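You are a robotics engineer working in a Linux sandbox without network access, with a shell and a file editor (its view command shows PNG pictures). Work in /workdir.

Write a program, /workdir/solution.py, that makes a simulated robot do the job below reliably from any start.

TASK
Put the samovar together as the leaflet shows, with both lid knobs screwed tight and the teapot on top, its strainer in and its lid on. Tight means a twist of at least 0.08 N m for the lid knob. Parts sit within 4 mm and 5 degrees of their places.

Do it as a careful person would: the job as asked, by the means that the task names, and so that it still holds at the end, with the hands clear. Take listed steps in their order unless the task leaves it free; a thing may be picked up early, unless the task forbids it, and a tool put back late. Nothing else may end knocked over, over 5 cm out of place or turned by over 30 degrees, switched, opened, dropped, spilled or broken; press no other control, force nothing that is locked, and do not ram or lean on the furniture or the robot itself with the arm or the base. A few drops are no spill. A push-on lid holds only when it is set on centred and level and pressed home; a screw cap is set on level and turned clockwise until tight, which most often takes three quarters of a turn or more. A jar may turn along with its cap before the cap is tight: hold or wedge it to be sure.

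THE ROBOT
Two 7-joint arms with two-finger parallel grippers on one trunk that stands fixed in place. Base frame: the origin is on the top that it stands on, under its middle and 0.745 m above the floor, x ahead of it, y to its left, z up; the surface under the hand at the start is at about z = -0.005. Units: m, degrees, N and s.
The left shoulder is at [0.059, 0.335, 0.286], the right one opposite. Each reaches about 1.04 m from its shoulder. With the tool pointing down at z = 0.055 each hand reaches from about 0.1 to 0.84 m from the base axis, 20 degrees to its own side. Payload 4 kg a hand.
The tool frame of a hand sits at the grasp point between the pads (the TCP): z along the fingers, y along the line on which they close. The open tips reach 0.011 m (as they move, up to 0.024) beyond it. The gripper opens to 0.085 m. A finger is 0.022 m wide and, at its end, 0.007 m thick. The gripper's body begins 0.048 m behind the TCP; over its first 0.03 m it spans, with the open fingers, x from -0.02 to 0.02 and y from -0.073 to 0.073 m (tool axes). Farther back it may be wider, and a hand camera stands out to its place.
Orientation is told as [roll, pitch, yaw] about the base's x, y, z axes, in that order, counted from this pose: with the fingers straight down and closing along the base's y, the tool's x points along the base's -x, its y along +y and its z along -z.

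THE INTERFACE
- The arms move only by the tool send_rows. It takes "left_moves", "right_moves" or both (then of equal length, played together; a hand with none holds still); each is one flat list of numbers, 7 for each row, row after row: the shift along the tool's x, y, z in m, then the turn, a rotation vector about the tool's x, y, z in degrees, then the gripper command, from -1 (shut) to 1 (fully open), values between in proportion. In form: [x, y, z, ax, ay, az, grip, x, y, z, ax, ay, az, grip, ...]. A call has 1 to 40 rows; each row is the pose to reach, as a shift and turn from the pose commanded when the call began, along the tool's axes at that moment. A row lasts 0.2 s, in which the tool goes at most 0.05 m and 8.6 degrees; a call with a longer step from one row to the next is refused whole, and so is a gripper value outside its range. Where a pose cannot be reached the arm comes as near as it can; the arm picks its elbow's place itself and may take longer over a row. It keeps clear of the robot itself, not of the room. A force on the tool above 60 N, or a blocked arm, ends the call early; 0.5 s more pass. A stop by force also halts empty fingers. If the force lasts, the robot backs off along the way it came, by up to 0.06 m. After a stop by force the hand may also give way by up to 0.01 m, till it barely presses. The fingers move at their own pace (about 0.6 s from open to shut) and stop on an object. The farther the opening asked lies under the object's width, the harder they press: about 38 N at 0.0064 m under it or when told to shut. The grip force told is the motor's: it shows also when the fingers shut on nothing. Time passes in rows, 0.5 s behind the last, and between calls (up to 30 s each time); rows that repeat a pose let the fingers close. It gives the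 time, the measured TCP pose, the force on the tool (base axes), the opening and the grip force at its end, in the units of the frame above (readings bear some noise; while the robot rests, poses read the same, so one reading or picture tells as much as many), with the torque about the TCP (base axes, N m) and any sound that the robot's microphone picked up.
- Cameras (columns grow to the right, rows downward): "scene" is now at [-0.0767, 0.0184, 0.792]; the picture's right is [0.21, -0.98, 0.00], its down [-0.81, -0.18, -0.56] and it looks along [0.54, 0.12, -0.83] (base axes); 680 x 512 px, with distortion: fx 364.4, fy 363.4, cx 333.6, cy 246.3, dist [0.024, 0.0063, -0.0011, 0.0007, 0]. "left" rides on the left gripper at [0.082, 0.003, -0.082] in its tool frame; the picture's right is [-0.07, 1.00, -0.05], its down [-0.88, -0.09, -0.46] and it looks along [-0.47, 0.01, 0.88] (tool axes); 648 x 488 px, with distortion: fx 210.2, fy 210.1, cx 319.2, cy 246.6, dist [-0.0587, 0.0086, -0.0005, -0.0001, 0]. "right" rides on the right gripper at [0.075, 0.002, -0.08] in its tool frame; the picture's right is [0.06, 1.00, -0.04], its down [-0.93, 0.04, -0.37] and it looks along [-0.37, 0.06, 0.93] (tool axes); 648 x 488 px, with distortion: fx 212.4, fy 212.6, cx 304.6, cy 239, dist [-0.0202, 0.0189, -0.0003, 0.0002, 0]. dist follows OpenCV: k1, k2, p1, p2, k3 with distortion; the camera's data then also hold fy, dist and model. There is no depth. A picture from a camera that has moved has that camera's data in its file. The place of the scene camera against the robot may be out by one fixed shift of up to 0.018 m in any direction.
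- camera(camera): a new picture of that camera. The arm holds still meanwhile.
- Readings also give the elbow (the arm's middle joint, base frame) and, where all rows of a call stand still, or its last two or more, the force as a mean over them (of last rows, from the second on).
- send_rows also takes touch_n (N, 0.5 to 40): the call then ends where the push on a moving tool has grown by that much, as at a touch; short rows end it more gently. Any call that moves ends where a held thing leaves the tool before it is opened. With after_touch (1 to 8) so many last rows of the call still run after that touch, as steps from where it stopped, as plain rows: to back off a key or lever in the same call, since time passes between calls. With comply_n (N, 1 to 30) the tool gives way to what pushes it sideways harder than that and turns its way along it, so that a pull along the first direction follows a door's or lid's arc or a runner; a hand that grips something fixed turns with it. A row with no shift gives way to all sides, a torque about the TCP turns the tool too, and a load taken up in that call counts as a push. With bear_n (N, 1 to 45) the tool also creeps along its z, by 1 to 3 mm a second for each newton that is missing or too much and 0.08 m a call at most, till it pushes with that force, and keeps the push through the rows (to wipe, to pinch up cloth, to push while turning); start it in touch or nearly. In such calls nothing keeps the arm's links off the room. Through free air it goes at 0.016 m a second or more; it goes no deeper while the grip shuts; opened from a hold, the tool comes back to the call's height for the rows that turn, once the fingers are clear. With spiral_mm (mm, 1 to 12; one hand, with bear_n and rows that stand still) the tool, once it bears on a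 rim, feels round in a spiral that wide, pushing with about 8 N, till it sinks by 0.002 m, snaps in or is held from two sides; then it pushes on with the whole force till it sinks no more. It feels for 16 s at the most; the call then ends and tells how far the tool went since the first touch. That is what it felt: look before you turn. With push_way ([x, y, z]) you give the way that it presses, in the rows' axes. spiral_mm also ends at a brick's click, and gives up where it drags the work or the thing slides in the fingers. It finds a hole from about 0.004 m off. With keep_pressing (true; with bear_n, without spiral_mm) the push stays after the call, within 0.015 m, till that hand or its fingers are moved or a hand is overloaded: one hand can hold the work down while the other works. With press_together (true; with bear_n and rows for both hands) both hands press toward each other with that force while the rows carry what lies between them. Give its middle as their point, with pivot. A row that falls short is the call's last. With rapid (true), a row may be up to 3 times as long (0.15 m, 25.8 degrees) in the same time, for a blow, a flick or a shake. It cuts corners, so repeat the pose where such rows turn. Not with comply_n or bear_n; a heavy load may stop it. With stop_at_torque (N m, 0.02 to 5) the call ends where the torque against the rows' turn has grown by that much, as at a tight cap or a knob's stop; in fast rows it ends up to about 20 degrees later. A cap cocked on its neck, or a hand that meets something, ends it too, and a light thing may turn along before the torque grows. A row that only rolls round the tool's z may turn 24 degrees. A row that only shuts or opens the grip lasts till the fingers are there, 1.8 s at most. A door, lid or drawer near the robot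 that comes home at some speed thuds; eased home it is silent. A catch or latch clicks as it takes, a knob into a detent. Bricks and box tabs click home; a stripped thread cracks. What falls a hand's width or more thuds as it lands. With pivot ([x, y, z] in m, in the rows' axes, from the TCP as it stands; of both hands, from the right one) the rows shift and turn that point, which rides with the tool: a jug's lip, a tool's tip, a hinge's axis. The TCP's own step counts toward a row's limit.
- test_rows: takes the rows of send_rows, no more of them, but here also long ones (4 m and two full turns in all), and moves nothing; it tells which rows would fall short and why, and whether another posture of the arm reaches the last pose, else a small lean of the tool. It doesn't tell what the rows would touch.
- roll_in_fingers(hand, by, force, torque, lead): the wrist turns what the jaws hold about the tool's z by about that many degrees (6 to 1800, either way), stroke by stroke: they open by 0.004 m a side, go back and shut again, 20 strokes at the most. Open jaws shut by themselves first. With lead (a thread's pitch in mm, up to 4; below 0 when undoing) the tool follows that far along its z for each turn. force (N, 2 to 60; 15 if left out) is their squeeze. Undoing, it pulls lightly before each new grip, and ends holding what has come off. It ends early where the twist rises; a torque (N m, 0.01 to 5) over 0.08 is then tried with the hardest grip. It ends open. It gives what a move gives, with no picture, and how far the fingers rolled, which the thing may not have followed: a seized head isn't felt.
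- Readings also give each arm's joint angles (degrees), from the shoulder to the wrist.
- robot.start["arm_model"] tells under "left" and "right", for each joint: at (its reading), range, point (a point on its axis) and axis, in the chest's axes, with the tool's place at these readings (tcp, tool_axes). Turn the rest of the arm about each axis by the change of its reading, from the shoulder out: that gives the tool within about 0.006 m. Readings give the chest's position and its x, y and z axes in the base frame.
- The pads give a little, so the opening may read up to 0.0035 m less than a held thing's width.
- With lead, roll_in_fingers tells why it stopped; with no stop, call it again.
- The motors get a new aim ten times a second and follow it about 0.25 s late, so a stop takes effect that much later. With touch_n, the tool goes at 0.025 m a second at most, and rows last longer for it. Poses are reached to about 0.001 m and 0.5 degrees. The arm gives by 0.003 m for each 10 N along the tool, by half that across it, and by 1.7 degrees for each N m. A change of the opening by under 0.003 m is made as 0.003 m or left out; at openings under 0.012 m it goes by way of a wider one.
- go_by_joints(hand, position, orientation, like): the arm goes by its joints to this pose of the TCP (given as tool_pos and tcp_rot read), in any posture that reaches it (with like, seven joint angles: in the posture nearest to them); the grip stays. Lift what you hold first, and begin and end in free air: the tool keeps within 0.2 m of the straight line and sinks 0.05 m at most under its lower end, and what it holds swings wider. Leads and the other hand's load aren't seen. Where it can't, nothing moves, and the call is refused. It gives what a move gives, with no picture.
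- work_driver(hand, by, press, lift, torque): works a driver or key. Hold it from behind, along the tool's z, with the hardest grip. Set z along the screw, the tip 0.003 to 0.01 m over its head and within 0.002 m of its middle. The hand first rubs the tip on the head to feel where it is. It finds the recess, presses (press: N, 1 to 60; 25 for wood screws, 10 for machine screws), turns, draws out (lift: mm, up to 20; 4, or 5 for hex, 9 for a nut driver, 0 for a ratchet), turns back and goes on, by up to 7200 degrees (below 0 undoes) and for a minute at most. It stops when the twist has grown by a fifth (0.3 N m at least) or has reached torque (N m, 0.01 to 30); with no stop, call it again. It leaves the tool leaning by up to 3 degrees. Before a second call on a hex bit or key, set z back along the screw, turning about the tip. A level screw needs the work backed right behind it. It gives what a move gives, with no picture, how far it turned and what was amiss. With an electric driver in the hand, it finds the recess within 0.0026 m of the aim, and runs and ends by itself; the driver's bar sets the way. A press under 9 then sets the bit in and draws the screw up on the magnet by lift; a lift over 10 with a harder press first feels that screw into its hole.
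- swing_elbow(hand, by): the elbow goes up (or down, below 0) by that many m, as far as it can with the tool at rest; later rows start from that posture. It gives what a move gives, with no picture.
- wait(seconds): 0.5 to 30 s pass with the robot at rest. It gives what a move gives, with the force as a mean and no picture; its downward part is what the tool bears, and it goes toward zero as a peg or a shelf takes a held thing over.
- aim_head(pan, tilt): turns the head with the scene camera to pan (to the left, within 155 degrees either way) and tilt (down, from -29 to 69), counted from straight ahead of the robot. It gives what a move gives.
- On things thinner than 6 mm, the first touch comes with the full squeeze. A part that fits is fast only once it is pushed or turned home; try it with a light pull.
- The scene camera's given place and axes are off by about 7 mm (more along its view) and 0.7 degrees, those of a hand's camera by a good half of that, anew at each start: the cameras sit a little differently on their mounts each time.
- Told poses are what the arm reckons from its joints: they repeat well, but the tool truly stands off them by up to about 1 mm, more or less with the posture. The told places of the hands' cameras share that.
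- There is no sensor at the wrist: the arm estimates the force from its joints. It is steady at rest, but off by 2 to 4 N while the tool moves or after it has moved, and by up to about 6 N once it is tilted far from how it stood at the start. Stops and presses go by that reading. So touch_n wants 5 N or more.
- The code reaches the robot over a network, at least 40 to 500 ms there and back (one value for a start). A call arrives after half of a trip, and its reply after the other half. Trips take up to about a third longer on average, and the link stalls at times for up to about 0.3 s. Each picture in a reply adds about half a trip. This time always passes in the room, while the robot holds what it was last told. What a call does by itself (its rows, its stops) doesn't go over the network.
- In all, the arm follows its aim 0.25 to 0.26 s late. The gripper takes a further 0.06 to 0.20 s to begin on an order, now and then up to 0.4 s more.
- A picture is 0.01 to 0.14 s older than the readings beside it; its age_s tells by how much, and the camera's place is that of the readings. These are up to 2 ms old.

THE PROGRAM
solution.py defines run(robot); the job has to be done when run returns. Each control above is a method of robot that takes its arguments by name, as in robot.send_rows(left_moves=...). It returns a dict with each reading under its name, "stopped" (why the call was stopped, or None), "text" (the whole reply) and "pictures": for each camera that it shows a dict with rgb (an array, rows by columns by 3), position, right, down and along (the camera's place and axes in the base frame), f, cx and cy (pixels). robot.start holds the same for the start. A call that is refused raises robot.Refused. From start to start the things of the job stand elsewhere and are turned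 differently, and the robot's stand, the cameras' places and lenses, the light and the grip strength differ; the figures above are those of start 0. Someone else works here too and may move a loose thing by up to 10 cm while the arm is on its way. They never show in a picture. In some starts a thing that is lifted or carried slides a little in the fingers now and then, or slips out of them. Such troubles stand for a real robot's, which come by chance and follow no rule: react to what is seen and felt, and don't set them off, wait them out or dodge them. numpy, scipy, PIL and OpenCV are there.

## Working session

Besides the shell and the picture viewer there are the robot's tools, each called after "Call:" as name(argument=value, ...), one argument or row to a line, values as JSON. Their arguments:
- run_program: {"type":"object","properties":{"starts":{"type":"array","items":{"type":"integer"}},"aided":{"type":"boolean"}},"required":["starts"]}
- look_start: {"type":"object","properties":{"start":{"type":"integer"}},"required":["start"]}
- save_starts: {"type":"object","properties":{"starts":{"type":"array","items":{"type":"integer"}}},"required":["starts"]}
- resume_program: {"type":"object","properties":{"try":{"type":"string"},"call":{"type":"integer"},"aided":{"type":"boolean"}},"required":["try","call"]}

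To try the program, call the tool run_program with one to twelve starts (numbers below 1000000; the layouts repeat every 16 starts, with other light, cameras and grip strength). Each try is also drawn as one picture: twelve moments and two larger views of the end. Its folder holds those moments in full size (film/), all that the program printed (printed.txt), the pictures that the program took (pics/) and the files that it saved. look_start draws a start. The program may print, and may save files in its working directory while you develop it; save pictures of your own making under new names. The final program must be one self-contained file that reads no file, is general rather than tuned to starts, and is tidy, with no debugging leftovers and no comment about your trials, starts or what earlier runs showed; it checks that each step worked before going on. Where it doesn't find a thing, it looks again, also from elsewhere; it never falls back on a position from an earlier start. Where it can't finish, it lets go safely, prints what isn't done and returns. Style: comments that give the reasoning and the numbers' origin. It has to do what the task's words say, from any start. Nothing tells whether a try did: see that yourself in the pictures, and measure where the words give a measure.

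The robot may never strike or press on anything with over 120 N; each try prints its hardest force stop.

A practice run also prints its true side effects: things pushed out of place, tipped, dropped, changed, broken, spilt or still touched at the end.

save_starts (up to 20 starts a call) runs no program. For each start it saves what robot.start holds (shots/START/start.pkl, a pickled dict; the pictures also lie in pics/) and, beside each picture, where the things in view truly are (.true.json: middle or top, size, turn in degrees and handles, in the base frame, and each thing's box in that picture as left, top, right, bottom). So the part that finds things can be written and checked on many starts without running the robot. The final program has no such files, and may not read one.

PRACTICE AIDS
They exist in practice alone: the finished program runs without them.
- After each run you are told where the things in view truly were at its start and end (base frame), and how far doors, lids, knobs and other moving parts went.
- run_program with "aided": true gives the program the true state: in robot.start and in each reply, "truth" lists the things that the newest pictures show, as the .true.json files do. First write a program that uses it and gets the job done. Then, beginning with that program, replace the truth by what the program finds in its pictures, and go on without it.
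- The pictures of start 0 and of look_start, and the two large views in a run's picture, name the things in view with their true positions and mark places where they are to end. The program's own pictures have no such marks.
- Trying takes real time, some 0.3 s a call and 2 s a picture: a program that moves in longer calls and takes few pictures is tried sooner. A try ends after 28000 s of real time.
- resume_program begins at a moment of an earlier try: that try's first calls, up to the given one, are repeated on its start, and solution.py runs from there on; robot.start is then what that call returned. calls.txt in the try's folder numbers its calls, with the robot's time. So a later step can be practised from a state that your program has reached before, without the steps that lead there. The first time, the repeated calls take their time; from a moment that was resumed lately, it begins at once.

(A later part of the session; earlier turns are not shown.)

```bash
cd /workdir; cat src/50_finding.py src/60_scene.py
```

```text
# --------------------------------------------------------------------------------------
# Finding things: their edges are laid over the pictures and moved until they fit
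# --------------------------------------------------------------------------------------

def outline(view, shape, pose, others=()):
    """The edge points that a view shows of a shape, their pixels, and the way across each edge."""
    points, tangents = shape.edges(carry(inverse(pose), view.eye))
    points, ahead = carry(pose, points), carry(pose, points + 1e-4 * tangents)
    for other in others:
        seen = ~other.hides(points + 0.002 * unit(view.eye - points), view.eye)
        points, ahead = points[seen], ahead[seen]
    pixels = view.project(points)
    return points, pixels, unit(view.project(ahead) - pixels)[:, ::-1] * [1, -1]


def support(view, shape, pixels, across):
    """How well the picture bears out each edge point, from -1 to 1."""
    x, y = across.T.astype(np.float32)
    grain = sample(view.grain, pixels)
    along = grain[..., 0] * (x * x - y * y) + grain[..., 1] * (2 * x * y)
    if not shape.tone:
        return along
    step = np.subtract(*(sample(view.logs, pixels + side * view.blur * across) for side in (-1.5, 1.5)))
    return (1 + along) / 2 * np.tanh(step @ np.float32(shape.tone) / 0.15)


def agreement(view, shape, pixels, across):
    """The mean support of the edge points that are in view, and their share."""
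    seen = view.shows(pixels)
    return (support(view, shape, pixels, across) * seen).sum(-1) / np.maximum(seen.sum(-1), 8), seen.mean(-1)


def likeness(views, shape, pose, others=()):
    """The agreement of a shape's edges with the views that show it."""
    outlines = [(view, *outline(view, shape, pose, others)[1:]) for view in views]
    scores = [agreement(view, shape, pixels, across) for view, pixels, across in outlines if len(pixels)]
    return sum(score * share for score, share in scores) / max(sum(share for _, share in scores), len(views) / 4)


def upper_mean(scores):
    """For each column the mean over the better views; the rest may be hidden. NaN: out of the picture."""
    wanted = np.maximum(np.ceil(0.6 * np.isfinite(scores).sum(0)), min(3, len(scores))).astype(int)
    sums = np.nancumsum(-np.sort(-scores, axis=0), axis=0)
    return sums[wanted - 1, np.arange(len(wanted))] / wanted


def in_sight(view, points, others):
    seen = view.shows(view.project(points))
    for other in others:
        seen &= ~other.hides(points, view.eye)
    return seen


def sweep(views, kind, stances, spots, others=()):
    """Tries a kind in each stance on each spot. Gives the poses that fit best, one for each neighbourhood."""
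    tiles = np.unique(spots[:, :2] // (0.06 + kind.radius / 2), axis=0, return_inverse=True)[1].ravel()
    sights = np.array([in_sight(view, spots + carry(stances[0], kind.middle), others) for view in views])
    scores = np.zeros((len(stances), len(spots)))
    for tile, (index, stance) in itertools.product(np.unique(tiles), enumerate(stances)):
        here = spots[tiles == tile]  # within a tile the same edges are seen
        by_view = np.full((len(views), len(here)), np.nan)
        for view, seen, row in zip(views, sights[:, tiles == tile], by_view):
            if seen.any():
                points, _, across = outline(view, kind.core, shift(*here.mean(0)) @ stance)
                some = slice(None, None, len(points) // 70 + 1)
                pixels = view.project((here - here.mean(0))[:, None] + points[some])
                score, share = agreement(view, kind.core, pixels, across[some])
                row[:] = np.where(seen & (share > 0.4), score, np.nan)
        scores[index, tiles == tile] = upper_mean(by_view)
    poses = []
    while len(poses) < 2 + len(stances) // 3 and scores.max(initial=0) > 0.1:
        index, spot = np.unravel_index(scores.argmax(), scores.shape)
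        poses.append(shift(*spots[spot]) @ stances[index])
        scores[index, np.linalg.norm(spots - spots[spot], axis=1) < 0.02] = 0
    return poses


def spun(views, kind, pose, others):
    """The pose turned about its axis so that the marks fit best."""
    step = 2.5 if kind is LID else 5  # the studs are thin
    return max((pose @ turn(z=yaw) for yaw in np.arange(0, kind.period, step)),
               key=lambda turned: likeness(views, kind.marks, turned, [*others, Thing(kind, turned)]))


def nearest_edges(view, shape, pixels, across, reach):
    """How many pixels across the picture's nearest clear edge lies, and how far it is trusted (0 to 1)."""
    steps = np.arange(-int(2 * reach) - 5, int(2 * reach) + 6) / 2
    along = across[:, ::-1] * [1, -1]
    lines = pixels[:, None] + steps[:, None] * across[:, None]
    colours = np.mean([sample(view.rgb, lines + side * along[:, None]) for side in (-1, 0, 1)], 0)
    slopes = 2 * np.linalg.norm(ndimage.gaussian_filter1d(colours, 1.2, axis=1, order=1), axis=2)
    crests = slopes == ndimage.maximum_filter1d(slopes, 3, axis=1)
    apt = np.clip(2 * support(view, shape, lines.swapaxes(0, 1), across).T, 0, 1) * view.shows(lines)
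    best = (np.sqrt(slopes) * crests * apt * np.exp(-(steps / reach) ** 2 / 2)).argmax(1)
    found, strength = peaks(slopes * (np.abs(np.arange(len(steps)) - best[:, None]) <= 1))
    trust = np.minimum(strength / 25, 1) * apt[np.arange(len(best)), best]
    return found / 2, trust * view.shows(pixels) * (np.abs(found / 2) < 1.4 * reach)


def fit(views, shape, pose, frame, spreads, others=(), reach=0.005):
    """Moves a pose until the shape's edges lie on the pictures' edges.

    `spreads` tell how far it may be out: along, then about the axes of `frame`.
    """
    def moved(x):
        return frame @ nudge(x * spreads) @ inverse(frame)

    x = np.zeros(6)
    for span in np.geomspace(reach, 0.001, 5):
        slopes, misses, weights, limits = [np.zeros((0, 6))], [[]], [[]], [[]]
        changes = [moved(x + 0.01 * axis) @ inverse(moved(x)) for axis in np.eye(6)]
        for view in views:
            points, pixels, across = outline(view, shape, moved(x) @ pose, others)
            if len(points) < 6 or not view.shows(pixels).any():
                continue
            size = max(view.pixel_size(points.mean(0)), 0.0002)
            miss, trust = nearest_edges(view, shape, pixels, across, max(span / size, 1.5))
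            slopes.append(np.transpose([((view.project(carry(change, points)) - pixels) * across).sum(1) / 0.01
                                        for change in changes]))
            misses.append(miss)
            # The points of one view share their errors (0.3 pixels, 0.3 mm), so they count as 20 at most.
            weights.append(trust * min(1, 20 / (trust.sum() + 1e-6)) / (0.3 ** 2 + (0.0003 / size) ** 2))
            limits.append(np.full(len(miss), max(span / size / 2, 0.8)))
        slopes, misses, weights, limits = map(np.concatenate, (slopes, misses, weights, limits))
        step = np.zeros(6)
        for _ in range(5):
            weighed = slopes.T * weights / (1 + ((misses - slopes @ step) / limits) ** 2)
            step = np.linalg.solve(weighed @ slopes + np.eye(6), weighed @ misses - x)
        x += step
    return moved(x) @ pose
# --------------------------------------------------------------------------------------
# The scene: what is where
# --------------------------------------------------------------------------------------

# How far a pose may be out, along and about x, y and z.
FLAT = np.array([0.01, 0.01, 0.001, 0.3, 0.3, 20])  # on the board, whose height is known to 1 mm
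PROPPED = np.array([0.005, 0.005, 0.005, 12, 12, 12])  # with one side up on the board's 9 mm edge
SEATED = np.array([0.003, 0.003, 0.00005, 0.03, 0.03, 3])  # level on its seat, within the seat's play
ASKEW = np.array([0.003, 0.003, 0.003, 3, 3, 3])  # near its seat, but maybe not down on it
MATE = np.array([0.001, 0.001, 0.0005, 0.01, 0.01, 0.01])  # a stud or socket, after its part has been fitted
# In the tool's axes, between the pads, which leave a thing only to slide and to swivel in their own plane:
PINCHED = np.array([0.00025, 0.0002, 0.00025, 0.15, 0.25, 0.4])  # as it was taken
SLID = np.array([0.001, 0.0003, 0.001, 0.5, 2, 1])  # after a slide


def still_there(view, thing, others):
    """Whether a close view bears out a thing's pose, to the few mm that a single one can tell."""
    spreads = SEATED if tilt_of(thing.pose) < 3 else ASKEW
    pose = fit([view], thing.kind.shape, thing.pose, shift(*thing.middle), spreads, others)
    return (math.dist(carry(pose, thing.kind.middle), thing.middle) < 0.005 + 0.04 * thing.kind.radius
            and likeness([view], thing.kind.shape, pose, others) > 0.3)


class Scene:
    """The board and the things on and round it, as far as they are known."""

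    def __init__(self, board, views, fixtures):
        self.board, self.fixtures = board, fixtures
        self.tints = {camera: np.median([view.board_colour(board) for view in views if view.camera == camera], 0)
                      for camera in {view.camera for view in views}}
        # Large things come first, so that no piece of them is taken for a small one.
        self.things = [Thing(kind) for kind in
                       (BODY, LEAFLET, LID, TEAPOT, CROWN, BLOCK, TEAPOT_LID, STRAINER, TAP, KNOB, KNOB)]
        (self.body, self.leaflet, self.lid, self.teapot, self.crown, _, self.teapot_lid, self.strainer, self.tap,
         *self.knobs) = self.things

    def others(self, *without):
        """The things that may hide something."""
        return [thing for thing in self.things if thing.pose is not None and thing not in (self.leaflet, *without)]

    def samovar(self):
        """The body and what is on it. Nothing else is tall enough to hide a whole part from above."""
        return [thing for thing in self.others() if thing.middle[2] > self.board[2, 3] + 0.07]

    def floor(self):
        return placed(self.board, [box(*np.outer(BOARD_HALF, (-1, 1)), (-0.1, 0)),
                                   box((-2, 2), (-2, 2), (-0.2, -BOARD_THICK))])

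    def obstacles(self, *without):
        """All that stands on the table. What lies outside the searched area counts as full up to 0.25 m."""
        known = self.leaflet.pose is not None
        solids = self.fixtures + placed(self.board, [box((-2, 2), (0.45 if known else 0.22, 2), (0, 0.25)),
                                                     box((-2, -0.7), (-2, 2), (0, 0.25))])
        for thing in self.others(*without) + [self.leaflet] * known:
            solids = solids + placed(thing.pose, thing.kind.solids)
        return solids

    def grounded(self, points):
        """The places on the board or the table that lie under points."""
        places = carry(inverse(self.board), points)
        places[:, 2] = -BOARD_THICK * (np.abs(places[:, :2]) > BOARD_HALF).any(1)
        return carry(self.board, places)

    def spots(self, middle, half, step):
        """A grid of places where a thing may lie: on the board, the table and the samovar's lid."""
        ticks = [np.arange(-h, h + step / 2, step) for h in half]
        grid = np.stack(np.meshgrid(*ticks, [0.0]), -1).reshape(-1, 3)
        spots = self.grounded(carry(moved_to(self.board, middle), grid))
        if self.lid.pose is not None:
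            raised = spots * [1, 1, 0] + (self.lid.pose[2, 3] + 0.011) * UP
            spots = np.vstack([spots, raised[np.linalg.norm(raised - self.lid.middle, axis=1) < 0.085]])
        return spots

    def coloured(self, views, kind, places):
        """At which places most views show the kind's colour. All but pale metal stands out from its surround."""
        shares, mixes = [], np.float32([[1 / 3, 1, 0], [1 / 3, -1, 1], [1 / 3, 0, -1]])
        for view in views:
            colours = (view.logs - self.tints[view.camera]) @ mixes
            mask = cv2.inRange(colours, *np.transpose(kind.colour)) / np.float32(255)
            width = round(5 * kind.radius * view.f / view.eye[2])
            share = cv2.GaussianBlur(mask, (0, 0), 2) - (kind.colour != PALE) * cv2.blur(mask, (width, width))
            shares.append(np.where(in_sight(view, places, self.samovar()), sample(share, view.project(places)), np.nan))
        return upper_mean(np.array(shares)) > 0.3

    def best_of(self, thing, views, poses, least):
        """Fits each of the poses, and gives the thing the best one if its likeness is above `least`."""
        kind, others = thing.kind, self.others(thing)

        def fitted(shape, pose, spreads, reach=0.005):
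            pose = fit(views, shape, pose, shift(*carry(pose, kind.middle)), spreads, others, reach)
            return likeness(views, shape, pose, others), pose

        score, pose = max((fitted(kind.core, pose, FLAT) for pose in poses), key=lambda f: f[0], default=(0, None))
        if pose is None:
            return False
        spreads, middle = FLAT, carry(pose, kind.middle)
        to_edge = abs(min(BOARD_HALF - np.abs(carry(inverse(self.board), middle)[:2])))
        to_others = Solids(self.obstacles(thing)).gap(carry(pose, kind.skin))
        if kind.grips and (to_edge < kind.radius or to_others < 0 and tilt_of(pose) > 5):  # it may lie propped up
            propped = fitted(kind.core, fitted(kind.core, pose, PROPPED, 0.008)[1], PROPPED)
            if propped[0] > score + 0.015 and angle_between(propped[1][:3, 2], pose[:3, 2]) > 3:
                (score, pose), spreads = propped, PROPPED
        if score < least:
            return False
        thing.pose = fitted(kind.shape, spun(views, kind, pose, others), spreads)[1] if kind.marks else pose
        return True

    def search(self, thing, views, middle=None, half=(0.58, 0.33), shunned=(), least=0.35):
        """Looks for a thing in wide views, in the usual attitude first. Tells whether it was found."""
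        kind, thing.pose, thing.views = thing.kind, None, []
        if kind is LEAFLET:  # it stands behind the board and faces it
            spots = self.spots(carry(self.board, [0, 0.26, 0]), (0.5, 0.09), 0.007)
            stances = [moved_to(self.board, 0) @ turn(z=yaw) for yaw in np.arange(-25, 26, 2.5)]
            poses = sweep(views, kind, stances, spots)[:3]  # they may be out by a panel
            return self.best_of(thing, views, [pose @ shift(x) for pose in poses for x in (0, -0.082, 0.082)], 0.38)
        spots = self.spots(self.board[:3, 3] if middle is None else middle, half, 0.004)
        rivals = [other for other in self.others() if other.kind.radius > 0.6 * kind.radius]  # it may cover the rest
        taken = Solids(self.fixtures + [cylinder(0.01, -1, 1, *place[:2]) for place in shunned]
                       + [solid for other in rivals for solid in placed(other.pose, other.kind.solids)])
        poses = []
        for rest in kind.rests:
            middle = carry(rest, kind.middle)
            free = spots[self.coloured(views, kind, spots + middle)]
            free = free[taken.gaps(free + middle).min(0) > kind.radius / 4]
            poses += sweep(views, kind, kind.stances(rest), free, self.samovar())
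            if kind is not KNOB and self.best_of(thing, views, poses, 0.5):
                return True
        return self.best_of(thing, views, poses, least)

    def take_stock(self, views):
        """Looks for all things that are missing. The body's tap tells the board's front from its back."""
        for thing in self.things:
            if thing.pose is None and self.search(thing, views) and thing is self.body:
                self.board = self.board @ turn(z=180 * (thing.pose[:3, 1] @ self.board[:3, 1] < 0))

    def review(self, views):
        """Looks for the loose things again that wide views no longer show in their places."""
        for thing in [thing for thing in self.others() if thing not in self.samovar()]:
            pose, some = thing.pose, [view for view in views if in_sight(view, thing.middle[None], self.samovar())]
            if len(some) > 2 and likeness(some, thing.kind.core, pose, self.others(thing)) < 0.25:
                if not self.search(thing, some, thing.middle, (0.12, 0.12)):
                    thing.pose = pose

    def pin_down(self, thing, views):
        """Finds a thing's exact pose in close views, trying every attitude. Tells whether it is there."""
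        soft = [view.softened(0.0012 / view.pixel_size(thing.middle)) for view in views]
        spots = self.spots(thing.middle, (0.03, 0.03), 0.0025)
        poses = [pose for rest in thing.kind.rests for pose in sweep(soft, thing.kind, thing.kind.stances(rest), spots)]
        return self.best_of(thing, views, poses, thing.kind.least)

    def pin_askew(self, thing, views):
        """The same for a thing that may hang on a rim, up to 2 cm and 25 degrees from where it is expected."""
        kind, others = thing.kind, self.others(thing)

        def fitted(pose):
            for reach in (0.008, 0.003):
                pose = fit(views, kind.shape, pose, shift(*carry(pose, kind.middle)), ASKEW, others, reach)
            sunk = carry(pose, kind.skin)[:, 2].min() < self.board[2, 3] - 1.5 * BOARD_THICK
            return 0 if sunk else likeness(views, kind.shape, pose, others), pose

        found = [fitted(thing.pose)]
        if found[0][0] < kind.least + 0.07:
            soft = [view.softened(0.0015 / view.pixel_size(thing.middle)) for view in views]
            stances = [turn(*way) @ moved_to(thing.pose, 0) @ shift(*-kind.middle)
                       for way in (np.zeros(3), *circle(12, 0, 6), *circle(24, 0, 12))]
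            spots = thing.middle + 0.003 * np.array(list(itertools.product(range(-7, 8), repeat=3)))
            found += map(fitted, sweep(soft, kind, stances, spots))
        score, pose = max(found, key=lambda one: one[0])
        if score > kind.least:
            thing.pose = pose
        return score > kind.least
```

Call:
run_program(
  starts=[303,308,312,304,307,302],
  aided=true,
)

```text
start 303: the program ran to its end; ended at 1014 s after 461 calls; force stops 0; side effects: none; picture: runs/031_start303/film.png
truly, at the start (base frame, m): tap handle middle [0.528, 0.117, 0.03], turned -104.0 degrees; samovar lid middle [0.56, -0.231, 0.025], turned 162.0 degrees; samovar crown middle [0.357, 0.192, 0.032], turned -108.0 degrees; dotted teapot middle [0.147, 0.063, 0.043], turned 113.0 degrees; tea strainer middle [0.722, -0.101, 0.026], turned -73.0 degrees; teapot lid middle [0.242, 0.277, 0.021], turned -30.0 degrees; lid knob middle [0.63, -0.069, 0.019], turned -136.0 degrees; lid knob middle [0.575, 0.049, 0.019], turned -127.0 degrees; samovar body middle [0.414, -0.052, 0.087], turned 140.0 degrees; wooden block middle [0.417, 0.115, 0.017], turned -130.0 degrees; blue board middle [0.429, -0.033, 0.002], turned 140.0 degrees; samovar leaflet middle [0.455, -0.44, 0.13], turned 137.0 degrees
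truly, at the end (base frame, m): tap handle middle [0.469, 0.014, 0.111], turned 140.0 degrees; samovar lid middle [0.391, -0.08, 0.178], turned 139.0 degrees; samovar crown middle [0.391, -0.081, 0.195], turned -171.0 degrees; dotted teapot middle [0.39, -0.081, 0.24], turned 140.0 degrees; tea strainer middle [0.391, -0.08, 0.265], turned -41.0 degrees; teapot lid middle [0.391, -0.08, 0.292], turned -68.0 degrees; lid knob middle [0.344, -0.039, 0.185], turned -112.0 degrees; lid knob middle [0.437, -0.121, 0.185], turned -115.0 degrees; gherkin middle [0.056, -0.629, 0.165], turned -90.0 degrees; samovar leaflet middle [0.455, -0.44, 0.13], turned 137.0 degrees; gherkin middle [0.04, -0.604, 0.167], turned -50.0 degrees; open gherkin jar middle [0.036, -0.625, 0.177], turned -130.0 degrees; gherkin middle [0.032, -0.645, 0.164], turned -130.0 degrees; gherkin middle [0.016, -0.621, 0.168], turned -10.0 degrees
Trouble: the lid knob is not where it was.
The samovar is put together.

start 308: the program ran to its end; ended at 967 s after 397 calls; force stops 0; side effects: none; picture: runs/031_start308/film.png
truly, at the start (base frame, m): tap handle middle [0.575, 0.045, 0.032], turned -48.0 degrees; samovar lid middle [0.567, -0.243, 0.018], turned -20.0 degrees; samovar crown middle [0.388, 0.23, 0.025], turned -110.0 degrees; dotted teapot middle [0.19, 0.118, 0.036], turned -40.0 degrees; tea strainer middle [0.299, 0.311, 0.02], turned -148.0 degrees; teapot lid middle [0.646, -0.064, 0.015], turned 11.0 degrees; lid knob middle [0.55, 0.073, 0.013], turned -120.0 degrees; lid knob middle [0.736, -0.207, 0.013], turned 127.0 degrees; samovar body middle [0.428, -0.025, 0.08], turned 132.0 degrees; blue board middle [0.446, -0.009, -0.004], turned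 132.0 degrees; wooden block middle [0.455, 0.14, 0.01], turned -138.0 degrees; samovar leaflet middle [0.391, -0.419, 0.124], turned 127.0 degrees
truly, at the end (base frame, m): tap handle middle [0.492, 0.033, 0.104], turned -49.0 degrees; samovar lid middle [0.402, -0.048, 0.171], turned -50.0 degrees; samovar crown middle [0.403, -0.049, 0.188], turned 175.0 degrees; dotted teapot middle [0.402, -0.049, 0.233], turned 131.0 degrees; tea strainer middle [0.402, -0.048, 0.259], turned -175.0 degrees; teapot lid middle [0.403, -0.048, 0.286], turned 23.0 degrees; lid knob middle [0.443, -0.096, 0.179], turned 38.0 degrees; lid knob middle [0.362, -0.001, 0.179], turned -169.0 degrees; samovar leaflet middle [0.391, -0.419, 0.124], turned 127.0 degrees; gherkin middle [-0.004, -0.548, 0.159], turned -98.0 degrees
The samovar is put together.

start 312: the program ran to its end; ended at 1305 s after 564 calls; force stops 0; side effects: none; picture: runs/031_start312/film.png
truly, at the start (base frame, m): tap handle middle [0.249, 0.358, 0.023], turned 147.0 degrees; samovar lid middle [0.754, 0.089, 0.018], turned -35.0 degrees; samovar crown middle [0.28, 0.244, 0.025], turned 151.0 degrees; dotted teapot middle [0.276, 0.077, 0.036], turned -114.0 degrees; tea strainer middle [0.855, 0.303, 0.019], turned -130.0 degrees; teapot lid middle [0.122, 0.2, 0.005], turned -116.0 degrees; lid knob middle [0.478, 0.298, 0.012], turned 144.0 degrees; lid knob middle [0.536, 0.315, 0.012], turned -150.0 degrees; samovar body middle [0.519, 0.145, 0.08], turned 177.0 degrees; blue board middle [0.52, 0.169, -0.005], turned 177.0 degrees; wooden block middle [0.421, 0.28, 0.01], turned -93.0 degrees
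truly, at the end (base frame, m): tap handle middle [0.523, 0.231, 0.104], turned 176.0 degrees; samovar lid middle [0.517, 0.11, 0.171], turned -3.0 degrees; samovar crown middle [0.517, 0.11, 0.188], turned 116.0 degrees; dotted teapot middle [0.514, 0.111, 0.233], turned 177.0 degrees; tea strainer middle [0.515, 0.11, 0.258], turned -160.0 degrees; teapot lid middle [0.515, 0.11, 0.285], turned 178.0 degrees; lid knob middle [0.455, 0.114, 0.178], turned 147.0 degrees; lid knob middle [0.579, 0.107, 0.178], turned 103.0 degrees; gherkin middle [0.546, -0.548, 0.161], turned 27.0 degrees; tin lid middle [0.498, -0.656, 0.115], turned -93.0 degrees; gherkin middle [0.556, -0.521, 0.16], turned -13.0 degrees; open gherkin jar middle [0.564, -0.539, 0.17], turned -93.0 degrees; gherkin middle [0.573, -0.558, 0.157], turned -93.0 degrees; gherkin middle [0.583, -0.531, 0.158], turned -53.0 degrees
Trouble: the left arm stopped: stopped in row 4 (left hand): the held thing left the tool; the commanded pose is now the measured one.
Trouble: the right arm stopped: stopped in row 6 (right hand): the held thing left the tool; the commanded pose is now the measured one.
Trouble: the left arm stopped: stopped in row 4 (left hand): the held thing left the tool; the commanded pose is now the measured one.
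Trouble: the teapot lid is not where it was.
The samovar is put together.

start 304: the program ran to its end; ended at 1038 s after 482 calls; force stops 0; side effects: none; picture: runs/031_start304/film.png
truly, at the start (base frame, m): tap handle middle [0.54, 0.147, 0.036], turned -46.0 degrees; samovar lid middle [0.594, -0.205, 0.022], turned -84.0 degrees; samovar crown middle [0.356, 0.2, 0.029], turned 123.0 degrees; dotted teapot middle [0.191, 0.15, 0.04], turned -58.0 degrees; tea strainer middle [0.752, -0.142, 0.023], turned -84.0 degrees; teapot lid middle [0.172, 0.331, 0.009], turned 66.0 degrees; lid knob middle [0.678, -0.006, 0.016], turned 121.0 degrees; lid knob middle [0.722, -0.064, 0.016], turned -151.0 degrees; samovar body middle [0.432, -0.006, 0.084], turned 138.0 degrees; blue board middle [0.448, 0.012, -0.001], turned 138.0 degrees; wooden block middle [0.44, 0.16, 0.014], turned -132.0 degrees
truly, at the end (base frame, m): tap handle middle [0.489, 0.058, 0.108], turned -42.0 degrees; samovar lid middle [0.409, -0.032, 0.175], turned -42.0 degrees; samovar crown middle [0.41, -0.032, 0.192], turned 100.0 degrees; dotted teapot middle [0.409, -0.032, 0.237], turned 138.0 degrees; tea strainer middle [0.408, -0.032, 0.262], turned -69.0 degrees; teapot lid middle [0.407, -0.033, 0.289], turned -139.0 degrees; lid knob middle [0.455, -0.073, 0.182], turned -126.0 degrees; lid knob middle [0.363, 0.01, 0.182], turned 10.0 degrees; gherkin middle [0.111, -0.59, 0.162], turned -77.0 degrees; open gherkin jar middle [0.09, -0.591, 0.174], turned -117.0 degrees; gherkin middle [0.09, -0.57, 0.164], turned -37.0 degrees; samovar leaflet middle [0.47, -0.428, 0.128], turned 136.0 degrees; gherkin middle [0.033, -0.588, 0.156],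 turned -132.0 degrees; gherkin middle [0.018, -0.563, 0.16], turned -12.0 degrees
Trouble: the right arm stopped: stopped in row 4 (right hand): the held thing left the tool; the commanded pose is now the measured one.
Trouble: the right arm stopped: stopped in row 3 (right hand): the held thing left the tool; the commanded pose is now the measured one.
The samovar is put together.

start 307: the program ran to its end; ended at 1077 s after 483 calls; force stops 0; side effects: none; picture: runs/031_start307/film.png
truly, at the start (base frame, m): tap handle middle [0.553, 0.068, 0.032], turned 119.0 degrees; samovar lid middle [0.657, -0.214, 0.018], turned -42.0 degrees; samovar crown middle [0.324, 0.173, 0.025], turned 128.0 degrees; dotted teapot middle [0.235, 0.049, 0.036], turned 121.0 degrees; tea strainer middle [0.573, -0.126, 0.02], turned -147.0 degrees; teapot lid middle [0.141, 0.271, 0.006], turned -133.0 degrees; lid knob middle [0.692, 0.001, 0.013], turned -144.0 degrees; lid knob middle [0.791, -0.116, 0.013], turned 132.0 degrees; samovar body middle [0.437, -0.033, 0.08], turned 141.0 degrees; wooden block middle [0.436, 0.133, 0.01], turned -129.0 degrees; samovar leaflet middle [0.446, -0.411, 0.124], turned 134.0 degrees; blue board middle [0.452, -0.014, -0.004], turned 141.0 degrees
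truly, at the end (base frame, m): tap handle middle [0.491, 0.034, 0.104], turned 141.0 degrees; samovar lid middle [0.415, -0.06, 0.171], turned -39.0 degrees; samovar crown middle [0.415, -0.06, 0.188], turned 68.0 degrees; dotted teapot middle [0.415, -0.059, 0.233], turned 140.0 degrees; tea strainer middle [0.415, -0.058, 0.259], turned -27.0 degrees; teapot lid middle [0.414, -0.058, 0.286], turned -175.0 degrees; lid knob middle [0.463, -0.099, 0.179], turned 96.0 degrees; lid knob middle [0.367, -0.02, 0.179], turned -57.0 degrees; gherkin middle [0.114, -0.587, 0.16], turned -109.0 degrees; gherkin middle [0.101, -0.614, 0.159], turned -149.0 degrees; open gherkin jar middle [0.094, -0.594, 0.171], turned 171.0 degrees; gherkin middle [0.087, -0.575, 0.162], turned -69.0 degrees; gherkin middle [0.075, -0.601, 0.157], turned 171.0 degrees; samovar leaflet middle [0.446, -0.411, 0.124], turned 134.0 degrees
Trouble: the right arm stopped: stopped in row 4 (right hand): the held thing left the tool; the commanded pose is now the measured one.
Trouble: the right arm stopped: stopped in row 16 (right hand): the held thing left the tool; the commanded pose is now the measured one.
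Trouble: the crown is not where it was.
The samovar is put together.

start 302: the program ran to its end; ended at 909 s after 432 calls; force stops 0; side effects: none; picture: runs/031_start302/film.png
truly, at the start (base frame, m): tap handle middle [0.588, 0.079, 0.035], turned -134.0 degrees; samovar lid middle [0.547, -0.178, 0.021], turned 95.0 degrees; samovar crown middle [0.252, 0.196, 0.028], turned 56.0 degrees; dotted teapot middle [0.161, 0.109, 0.039], turned -47.0 degrees; tea strainer middle [0.738, -0.11, 0.022], turned -179.0 degrees; teapot lid middle [0.19, 0.314, 0.017], turned -145.0 degrees; lid knob middle [0.472, 0.167, 0.015], turned 4.0 degrees; lid knob middle [0.555, 0.103, 0.015], turned -164.0 degrees; wooden block middle [0.405, 0.185, 0.013], turned -131.0 degrees; samovar body middle [0.399, 0.019, 0.083], turned 139.0 degrees; samovar leaflet middle [0.461, -0.414, 0.127], turned 147.0 degrees; blue board middle [0.415, 0.037, -0.002], turned 139.0 degrees
truly, at the end (base frame, m): tap handle middle [0.457, 0.083, 0.107], turned 139.0 degrees; samovar lid middle [0.377, -0.008, 0.174], turned 138.0 degrees; samovar crown middle [0.378, -0.008, 0.191], turned -9.0 degrees; dotted teapot middle [0.378, -0.009, 0.236], turned 139.0 degrees; tea strainer middle [0.379, -0.009, 0.261], turned -151.0 degrees; teapot lid middle [0.378, -0.008, 0.288], turned -172.0 degrees; lid knob middle [0.331, 0.034, 0.181], turned -12.0 degrees; lid knob middle [0.423, -0.05, 0.181], turned 60.0 degrees; gherkin middle [0.037, -0.556, 0.161], turned -91.0 degrees; samovar leaflet middle [0.461, -0.414, 0.127], turned 147.0 degrees; open gherkin jar middle [0.017, -0.551, 0.173], turned -131.0 degrees; gherkin middle [0.021, -0.531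, 0.163], turned -51.0 degrees; gherkin middle [0.013, -0.572, 0.16], turned -131.0 degrees; gherkin middle [-0.003, -0.547, 0.164], turned -11.0 degrees
Trouble: the right arm stopped: stopped in row 4 (right hand): the held thing left the tool; the commanded pose is now the measured one.
The samovar is put together.
```

```bash
cd /workdir; for r in runs/031_*; do echo == $r; grep -n -B3 -A6 "left the tool" $r/log.txt | grep -v PRINT | cut -c1-200; done | head -150
```

```text
== runs/031_start302
19-  50  138.2 still_there tap handle True 0.4 mm like 0.78
20-  51  140.6 close_on right tap handle grasp(w0.0385 tilt 0) ->  0.0375 q[ 44  63 -18  49  17  71  73] F[-1.  -0.4 -0.6] 
21-  52  140.6 REF right tap handle [[-0.0,-1.0,0.0,0.00022],[-1.0,0.0,0.0,0.0],[0.0,0.0,-1.0,0.05473],[0.0,0.0,0.0,1.0]]
22:  53  142.5 ! send_rows stopped in row 4 (right hand): the held thing left the tool; the commanded pose is now the measured one  
23:  53  142.5 advance tap handle TROUBLE the right arm stopped: stopped in row 4 (right hand): the held thing left the tool; the commanded pose is now the measured one like -1.00
25-  54  143.6 note_fall tap handle  ->  at [0.5884 0.0769 0.0501] 
26-  54  143.6 recover  ->   
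27-  54  143.6 == advance tap handle
28-  67  162.8 seek tap handle ->  err[ 0.3 -0.7  1.8] tilt 0.1/0 yaw -0.0 like 0.68 
29-  73  173.0 level body    -> True err[ 0.1 -2.   0.1] tilt 0.0/0 yaw -0.2 like 0.67 
30-  73  173.0 study_seat right tap handle ->  base err[ 1.4 -0.3  1.1] tilt 0.0/0 yaw -0.2 
== runs/031_start303
== runs/031_start304
169- 366  818.1 still_there teapot True 0.8 mm like 0.59
170- 367  820.7 close_on right teapot grasp(w0.0555 tilt 0) ->  0.056 q[ 67  40  12  93 -11  48 -68] F[0.3 0.6 1.2] 
171- 368  820.7 REF right teapot [[-0.86603,-0.5,0.0,-0.00018],[-0.5,0.86603,0.0,0.0],[0.0,0.0,-1.0,0.08242],[0.0,0.0,0.0,1.0]]
172: 369  823.3 ! send_rows stopped in row 4 (right hand): the held thing left the tool; the commanded pose is now the measured one  
173: 369  823.3 advance teapot TROUBLE the right arm stopped: stopped in row 4 (right hand): the held thing left the tool; the commanded pose is now the measured one like -1.00
175- 370  824.7 note_fall teapot  ->  at [0.1908 0.1512 0.0495] 
176- 370  824.7 recover  ->   
177- 370  824.7 == advance teapot
178- 377  834.1 seek teapot ->  err[-0.   0.8  0.5] tilt 0.2/0 yaw -0.2 like 0.56 
179- 381  843.1 level body   -> True err[-0.5  0.8  0.1] tilt 0.0/0 yaw -0.2 like 0.68 
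180- 381  843.1 level tap handle   -> True err[0.5 1.  1.1] tilt 0.0/0 yaw 1.0 like 0.72 
--
190- 390  863.6 close_on right teapot grasp(w0.0555 tilt 0) ->  0.056 q[ 76  39  -2  94   1  47 -21] F[0.  1.4 1.1] 
191- 391  863.6 REF right teapot [[-0.86603,0.5,0.0,-0.00039],[0.5,0.86603,0.0,0.0],[0.0,0.0,-1.0,0.08219],[0.0,0.0,0.0,1.0]]
192- 395  872.4 check_hold right ->  err[0.5 1.1 5.6] tilt 0.1/1 yaw 5.6 like 0.36 moved [ 0.  -0.1 -0. ] [ 0.  -0.  -0.8] 
193: 396  874.7 ! send_rows stopped in row 3 (right hand): the held thing left the tool; the commanded pose is now the measured one  
194: 396  874.7 lower right  0.0240 TROUBLE the right arm stopped: stopped in row 3 (right hand): the held thing left the tool; the commanded pose is now the measured one like -1.00
195: 396  874.7 advance teapot TROUBLE the right arm stopped: stopped in row 3 (right hand): the held thing left the tool; the commanded pose is now the measured one like -1.00
197- 397  875.9 note_fall teapot  ->  at [ 0.4097 -0.0314  0.225 ] 
198- 397  875.9 recover  ->   
199- 397  875.9 == advance tap handle
200- 401  883.9 level body   -> True err[-0.4  1.   0.1] tilt 0.0/0 yaw -0.4 like 0.60 
201- 401  883.9 level lid   -> True err[-0.   0.6  0.1] tilt 0.0/0 yaw -0.1 like 0.81 
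202- 401  883.9 level lid knob   -> True err[-0.4  0.   0. ] tilt 0.0/0 like 0.94 
== runs/031_start307
19-  52  148.1 still_there tap handle True 0.5 mm like 0.89
20-  53  150.4 close_on right tap handle grasp(w0.0385 tilt 0) ->  0.0376 q[ 46  58 -16  60  15  63   1] F[0.7 0.6 3.7] 
21-  54  150.4 REF right tap handle [[-0.0,-1.0,0.0,0.00059],[-1.0,0.0,0.0,0.0],[0.0,0.0,-1.0,0.05486],[0.0,0.0,0.0,1.0]]
22:  55  152.8 ! send_rows stopped in row 4 (right hand): the held thing left the tool; the commanded pose is now the measured one  
23:  55  152.8 advance tap handle TROUBLE the right arm stopped: stopped in row 4 (right hand): the held thing left the tool; the commanded pose is now the measured one like -1.00
25-  56  154.0 note_fall tap handle  ->  at [0.5541 0.0691 0.0467] 
26-  56  154.0 recover  ->   
27-  56  154.0 == advance tap handle
28-  67  171.1 seek tap handle ->  err[-0.2 -0.   2.3] tilt 0.4/0 yaw -0.1 like 0.24 
29-  75  194.2 level body    -> True err[-0.2 -0.5  0.4] tilt 0.0/0 yaw -0.1 like 0.67 
30-  75  194.2 study_seat left tap handle ->  base err[ 0.  -0.3  0.1] tilt 0.0/0 yaw -0.1 
--
67- 139  324.0 still_there lid knob True 0.1 mm like 0.91
68- 140  326.3 close_on right lid knob grasp(w0.025 tilt 90) ->  0.0248 q[ 18  69 -16  42  25  58  52] F[ 0.4 -0.6  2.7] 
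69- 141  326.3 REF right lid knob [[0.0,-0.0,1.0,-0.02027],[-0.96593,-0.25882,0.0,-0.0],[0.25882,-0.96593,-0.0,0.01754],[0.0,0.0,0.0,1.0]]
70: 144  334.5 ! send_rows stopped in row 16 (right hand): the held thing left the tool; the commanded pose is now the measured one  
71: 144  334.5 advance lid knob TROUBLE the right arm stopped: stopped in row 16 (right hand): the held thing left the tool; the commanded pose is now the measured one like -1.00
73- 145  335.7 note_fall lid knob  ->  at [ 0.6699 -0.2606  0.1146] 
74- 145  335.7 recover  ->   
75- 145  335.7 == advance lid knob
76- 160  362.1 seek lid knob ->  err[ 1.4  1.6 -1.1] tilt 90.0/90 like 0.14 
77- 165  372.5 study right lid knob ->  err[ 0.6  1.3 -0.2] tilt 89.9/90 at [ 0.638 -0.276  0.013] like 0.82 
78- 165  372.5 prepare lid knob -> plan(22 right grasp(w0.025 tilt 60) to [ 0.709 -0.211  0.   ] tilt 0) False  
== runs/031_start308
== runs/031_start312
73- 149  348.6 close_on left lid knob grasp(w0.025 tilt 0) ->  0.0248 q[  2  57 -13  67  13  58  77] F[0.5 1.5 2.8] 
74- 152  355.0 close_on left lid knob grasp(w0.025 tilt 0) ->  0.0248 q[ -8  56  10  68 -10  57   2] F[ 2.3 -2.   1.5] 
75- 153  355.0 REF left lid knob [[1.0,-0.0,0.0,0.0],[-0.0,-1.0,0.0,0.0],[0.0,0.0,-1.0,0.03812],[0.0,0.0,0.0,1.0]]
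76: 154  357.6 ! send_rows stopped in row 4 (left hand): the held thing left the tool; the commanded pose is now the measured one  
77: 154  357.6 advance lid knob TROUBLE the left arm stopped: stopped in row 4 (left hand): the held thing left the tool; the commanded pose is now the measured one like -1.00
79- 155  359.0 note_fall lid knob  ->  at [0.6694 0.2897 0.0465] 
80- 155  359.0 recover  ->   
81- 155  359.0 == advance lid knob
82- 168  378.2 seek lid knob ->  err[-0.3  1.9 -0.3] tilt 0.3/0 like 0.17 
83- 174  391.1 level body    -> True err[-0.5  1.  -0.3] tilt 0.0/0 yaw -0.3 like 0.69 
84- 174  391.1 level tap handle    -> True err[0.3 1.8 0.7] tilt 0.0/0 yaw 0.0 like 0.59 
--
232- 436  999.1 still_there teapot lid True 0.6 mm like 0.64
233- 437 1001.4 close_on right teapot lid grasp(w0.0145 tilt 15) ->  0.0144 q[76 48 -4 90 26 45 72] F[0.5 0.3 2.2] 
234- 438 1001.4 REF right teapot lid [[0.93301,-0.25,-0.25882,0.00588],[-0.25882,-0.96593,0.0,-0.0],[-0.25,0.06699,-0.96593,0.04204],[0.0,0.0,0.0,1.0]]
235: 440 1005.7 ! send_rows stopped in row 6 (right hand): the held thing left the tool; the commanded pose is now the measured one  
236: 440 1005.7 advance teapot lid TROUBLE the right arm stopped: stopped in row 6 (right hand): the held thing left the tool; the commanded pose is now the measured one like -1.00
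238- 441 1006.9 note_fall teapot lid  ->  at [0.1921 0.2285 0.0826] 
239- 441 1006.9 recover  ->   
240- 441 1006.9 == advance teapot lid
241- 451 1025.8 seek teapot lid ->  err[6.4 1.8 9.7] tilt 48.8/140 like 0.36 
242- 456 1045.0 level body   -> True err[ 0.2  1.7 -0.3] tilt 0.0/0 yaw -0.4 like 0.59 
243- 456 1045.0 level tap handle   -> True err[-0.2  2.3  0.7] tilt 0.0/0 yaw 0.7 like 0.71 
--
283- 505 1185.8 still_there teapot lid True 0.2 mm like 0.82
284- 506 1188.1 close_on left teapot lid grasp(w0.0145 tilt 0) ->  0.0144 q[-45  33 -11 124  14  24 -19] F[0.8 0.8 0.6] 
285- 507 1188.1 REF left teapot lid [[0.70711,-0.70711,0.0,0.00041],[-0.70711,-0.70711,0.0,0.0],[0.0,0.0,-1.0,0.04299],[0.0,0.0,0.0,1.0]]
286: 508 1190.4 ! send_rows stopped in row 4 (left hand): the held thing left the tool; the commanded pose is now the measured one  
287: 508 1190.4 advance teapot lid TROUBLE the left arm stopped: stopped in row 4 (left hand): the held thing left the tool; the commanded pose is now the measured one like -1.00
289- 509 1191.7 note_fall teapot lid  ->  at [0.2692 0.0478 0.0456] 
290- 509 1191.7 recover  ->   
291- 509 1191.7 == advance teapot lid
292- 519 1209.6 seek teapot lid ->  err[-0.3  0.7  0.2] tilt 0.0/0 like 0.10 
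293- 523 1219.1 level body   -> True err[ 0.1  1.4 -0.3] tilt 0.0/0 yaw -0.3 like 0.68 
294- 523 1219.1 level tap handle   -> True err[0.1 1.6 0.7] tilt 0.0/0 yaw -0.6 like 0.58 
```

```bash
cd /workdir; head -30 runs/031_start303/log.txt | cut -c1-220; grep -n -B8 -A8 "not where" runs/031_start303/log.txt | cut -c1-200
```

```text
  30   74.8 get_bearings  ->  
      body err[-0.9  0.1 -2. ] tilt 0.8/0 yaw -0.8
      leaflet err[ 1.1 -0.1 -1.1] tilt 1.6/0 yaw 0.1
      lid err[ 0.6 -0.   0.2] tilt 0.2/0 yaw 0.2
      teapot err[ 1.7 -2.   0.3] tilt 2.7/0 yaw 0.1
      crown err[ 0.2 -1.2 -1.7] tilt 0.1/0
      wooden block err[ 0.6 -0.7 -0.9] tilt 0.3/0
      teapot lid err[-0.4 -0.7  0.1] tilt 0.1/0
      strainer err[ 1.7 -1.7 -0.8] tilt 0.5/0
      tap handle None
      lid knob err[ 0.7 -0.5 -0.8] tilt 89.9/90
      lid knob err[ 1.1 -0.4 -1.4] tilt 89.9/90 [48s]
  30   74.8 == advance tap handle
  53  157.9 seek tap handle ->  err[ 0.2 -1.1  1.5] tilt 0.1/0 yaw 0.2 like 0.26 [26s]
  60  199.2 level body    -> True err[-0.9 -0.7 -0.7] tilt 0.0/0 yaw -0.6 like 0.68 
  60  199.2 study_seat right tap handle ->  base err[-0.4  0.4 -1.4] tilt 0.0/0 yaw -0.6 
  67  211.4 study right tap handle ->  err[ 0.3 -0.6  0.4] tilt 0.1/0 yaw 0.5 at [0.528 0.116 0.03 ] like 0.73 
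  67  211.4 prepare tap handle -> plan(103 right grasp(w0.006 tilt 0) to [0.47  0.013 0.079] tilt 0) True  
  70  216.1 still_there tap handle True 0.4 mm like 0.77
  72  219.8 still_there tap handle True 0.2 mm like 0.84
  73  221.6 close_on right tap handle grasp(w0.006 tilt 0) ->  0.0059 q[ 46  59  -7  56   6  66 -37] F[-1.5 -0.2 -0.5] 
  74  221.6 REF right tap handle [[1.0,-0.0,0.0,0.00046],[-0.0,-1.0,0.0,0.0],[0.0,0.0,-1.0,0.06697],[0.0,0.0,0.0,1.0]]
  78  229.2 check_hold right ->  err[-0.  -0.4  1.8] tilt 0.4/0 yaw -0.6 like 0.48 moved [0.2 0.  0.2] [-0.   0.1 -0. ] 
  78  229.2 still_there body True 0.5 mm like 0.69
  81  235.9 lower right  0.0280 -> 0.0006 off [-0.1  0.2] q[ 59  42 -34  82  25  64  61] F[-0.8 -3.3  3.2] 
  83  239.7 == advance tap handle
  87  246.4 level body   -> True err[-0.9 -0.1 -0.7] tilt 0.0/0 yaw -0.6 like 0.68 
  87  246.4 pin_askew tap handle True err[ 0.2 -0.6  0.5] tilt 2.3/0 yaw -1.2 like 0.60
  87  246.4 level tap handle   -> True err[-0.1 -0.3  0.3] tilt 0.0/0 yaw -1.2 like 0.61 
  87  246.4 inspect right tap handle ->  tap:1.0/-0.6 
53- 129  324.1 check_hold left ->  err[-0.4 -0.1 -1.1] tilt 0.4/0 like 0.89 moved [0.4 0.2 0.2] [-0.  0.  0.] 
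54- 132  328.9 lower left  0.0080 -> -0.0004 off [0.9 0.5] q[ -4  70 -16  58 -29  72 122] F[ 2.7 -1.7  2.2] 
55- 134  332.9 == advance lid knob
56- 140  344.4 level body    -> True err[-0.9 -0.3 -0.8] tilt 0.0/0 yaw -0.7 like 0.60 
57- 140  344.4 level tap handle    -> False err[-0.  -0.7  0.3] tilt 0.0/0 yaw 0.1 like 0.18 
58- 140  344.4 level lid    -> True err[ 0.4 -1.  -0.8] tilt 0.0/0 yaw -0.3 like 0.61 
59- 140  344.4 study_seat left lid knob ->  base err[ 0.5 -1.3 -0.9] tilt 0.0/0 yaw -0.3 
60- 147  356.4 pin_askew lid knob False err[ 58.2 -14.3  -1.1] tilt 0.2/0 like -0.03
61: 147  356.4 study left lid knob TROUBLE the lid knob is not where it was like 0.04
62: 147  356.4 prepare lid knob TROUBLE the lid knob is not where it was like 0.04
63: 147  356.4 advance lid knob TROUBLE the lid knob is not where it was like 0.04
64: 147  356.4 PRINT Trouble: the lid knob is not where it was.
65- 147  356.4 recover  ->   
66- 147  356.4 == advance lid knob
67- 163  385.9 seek lid knob ->  err[-0.2 -0.8  4.1] tilt 179.8/0 like 0.07 
68- 167  398.2 study left lid knob ->  err[ 0.7 -1.5 -0.8] tilt 0.1/0 at [0.519 0.023 0.021] like 0.75 
69- 175  419.1 level body    -> True err[-0.5 -0.3 -0.8] tilt 0.0/0 yaw -0.6 like 0.66 
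70- 175  419.1 level tap handle    -> True err[ 0.6 -0.1  0.2] tilt 0.0/0 yaw -0.2 like 0.65 
71- 175  419.1 level lid    -> True err[ 0.6 -0.6 -0.8] tilt 0.0/0 yaw 0.1 like 0.66 
72- 175  419.1 study_seat right lid knob ->  base err[ 1.5 -1.  -1.4] tilt 0.0/0 yaw 0.1 
```

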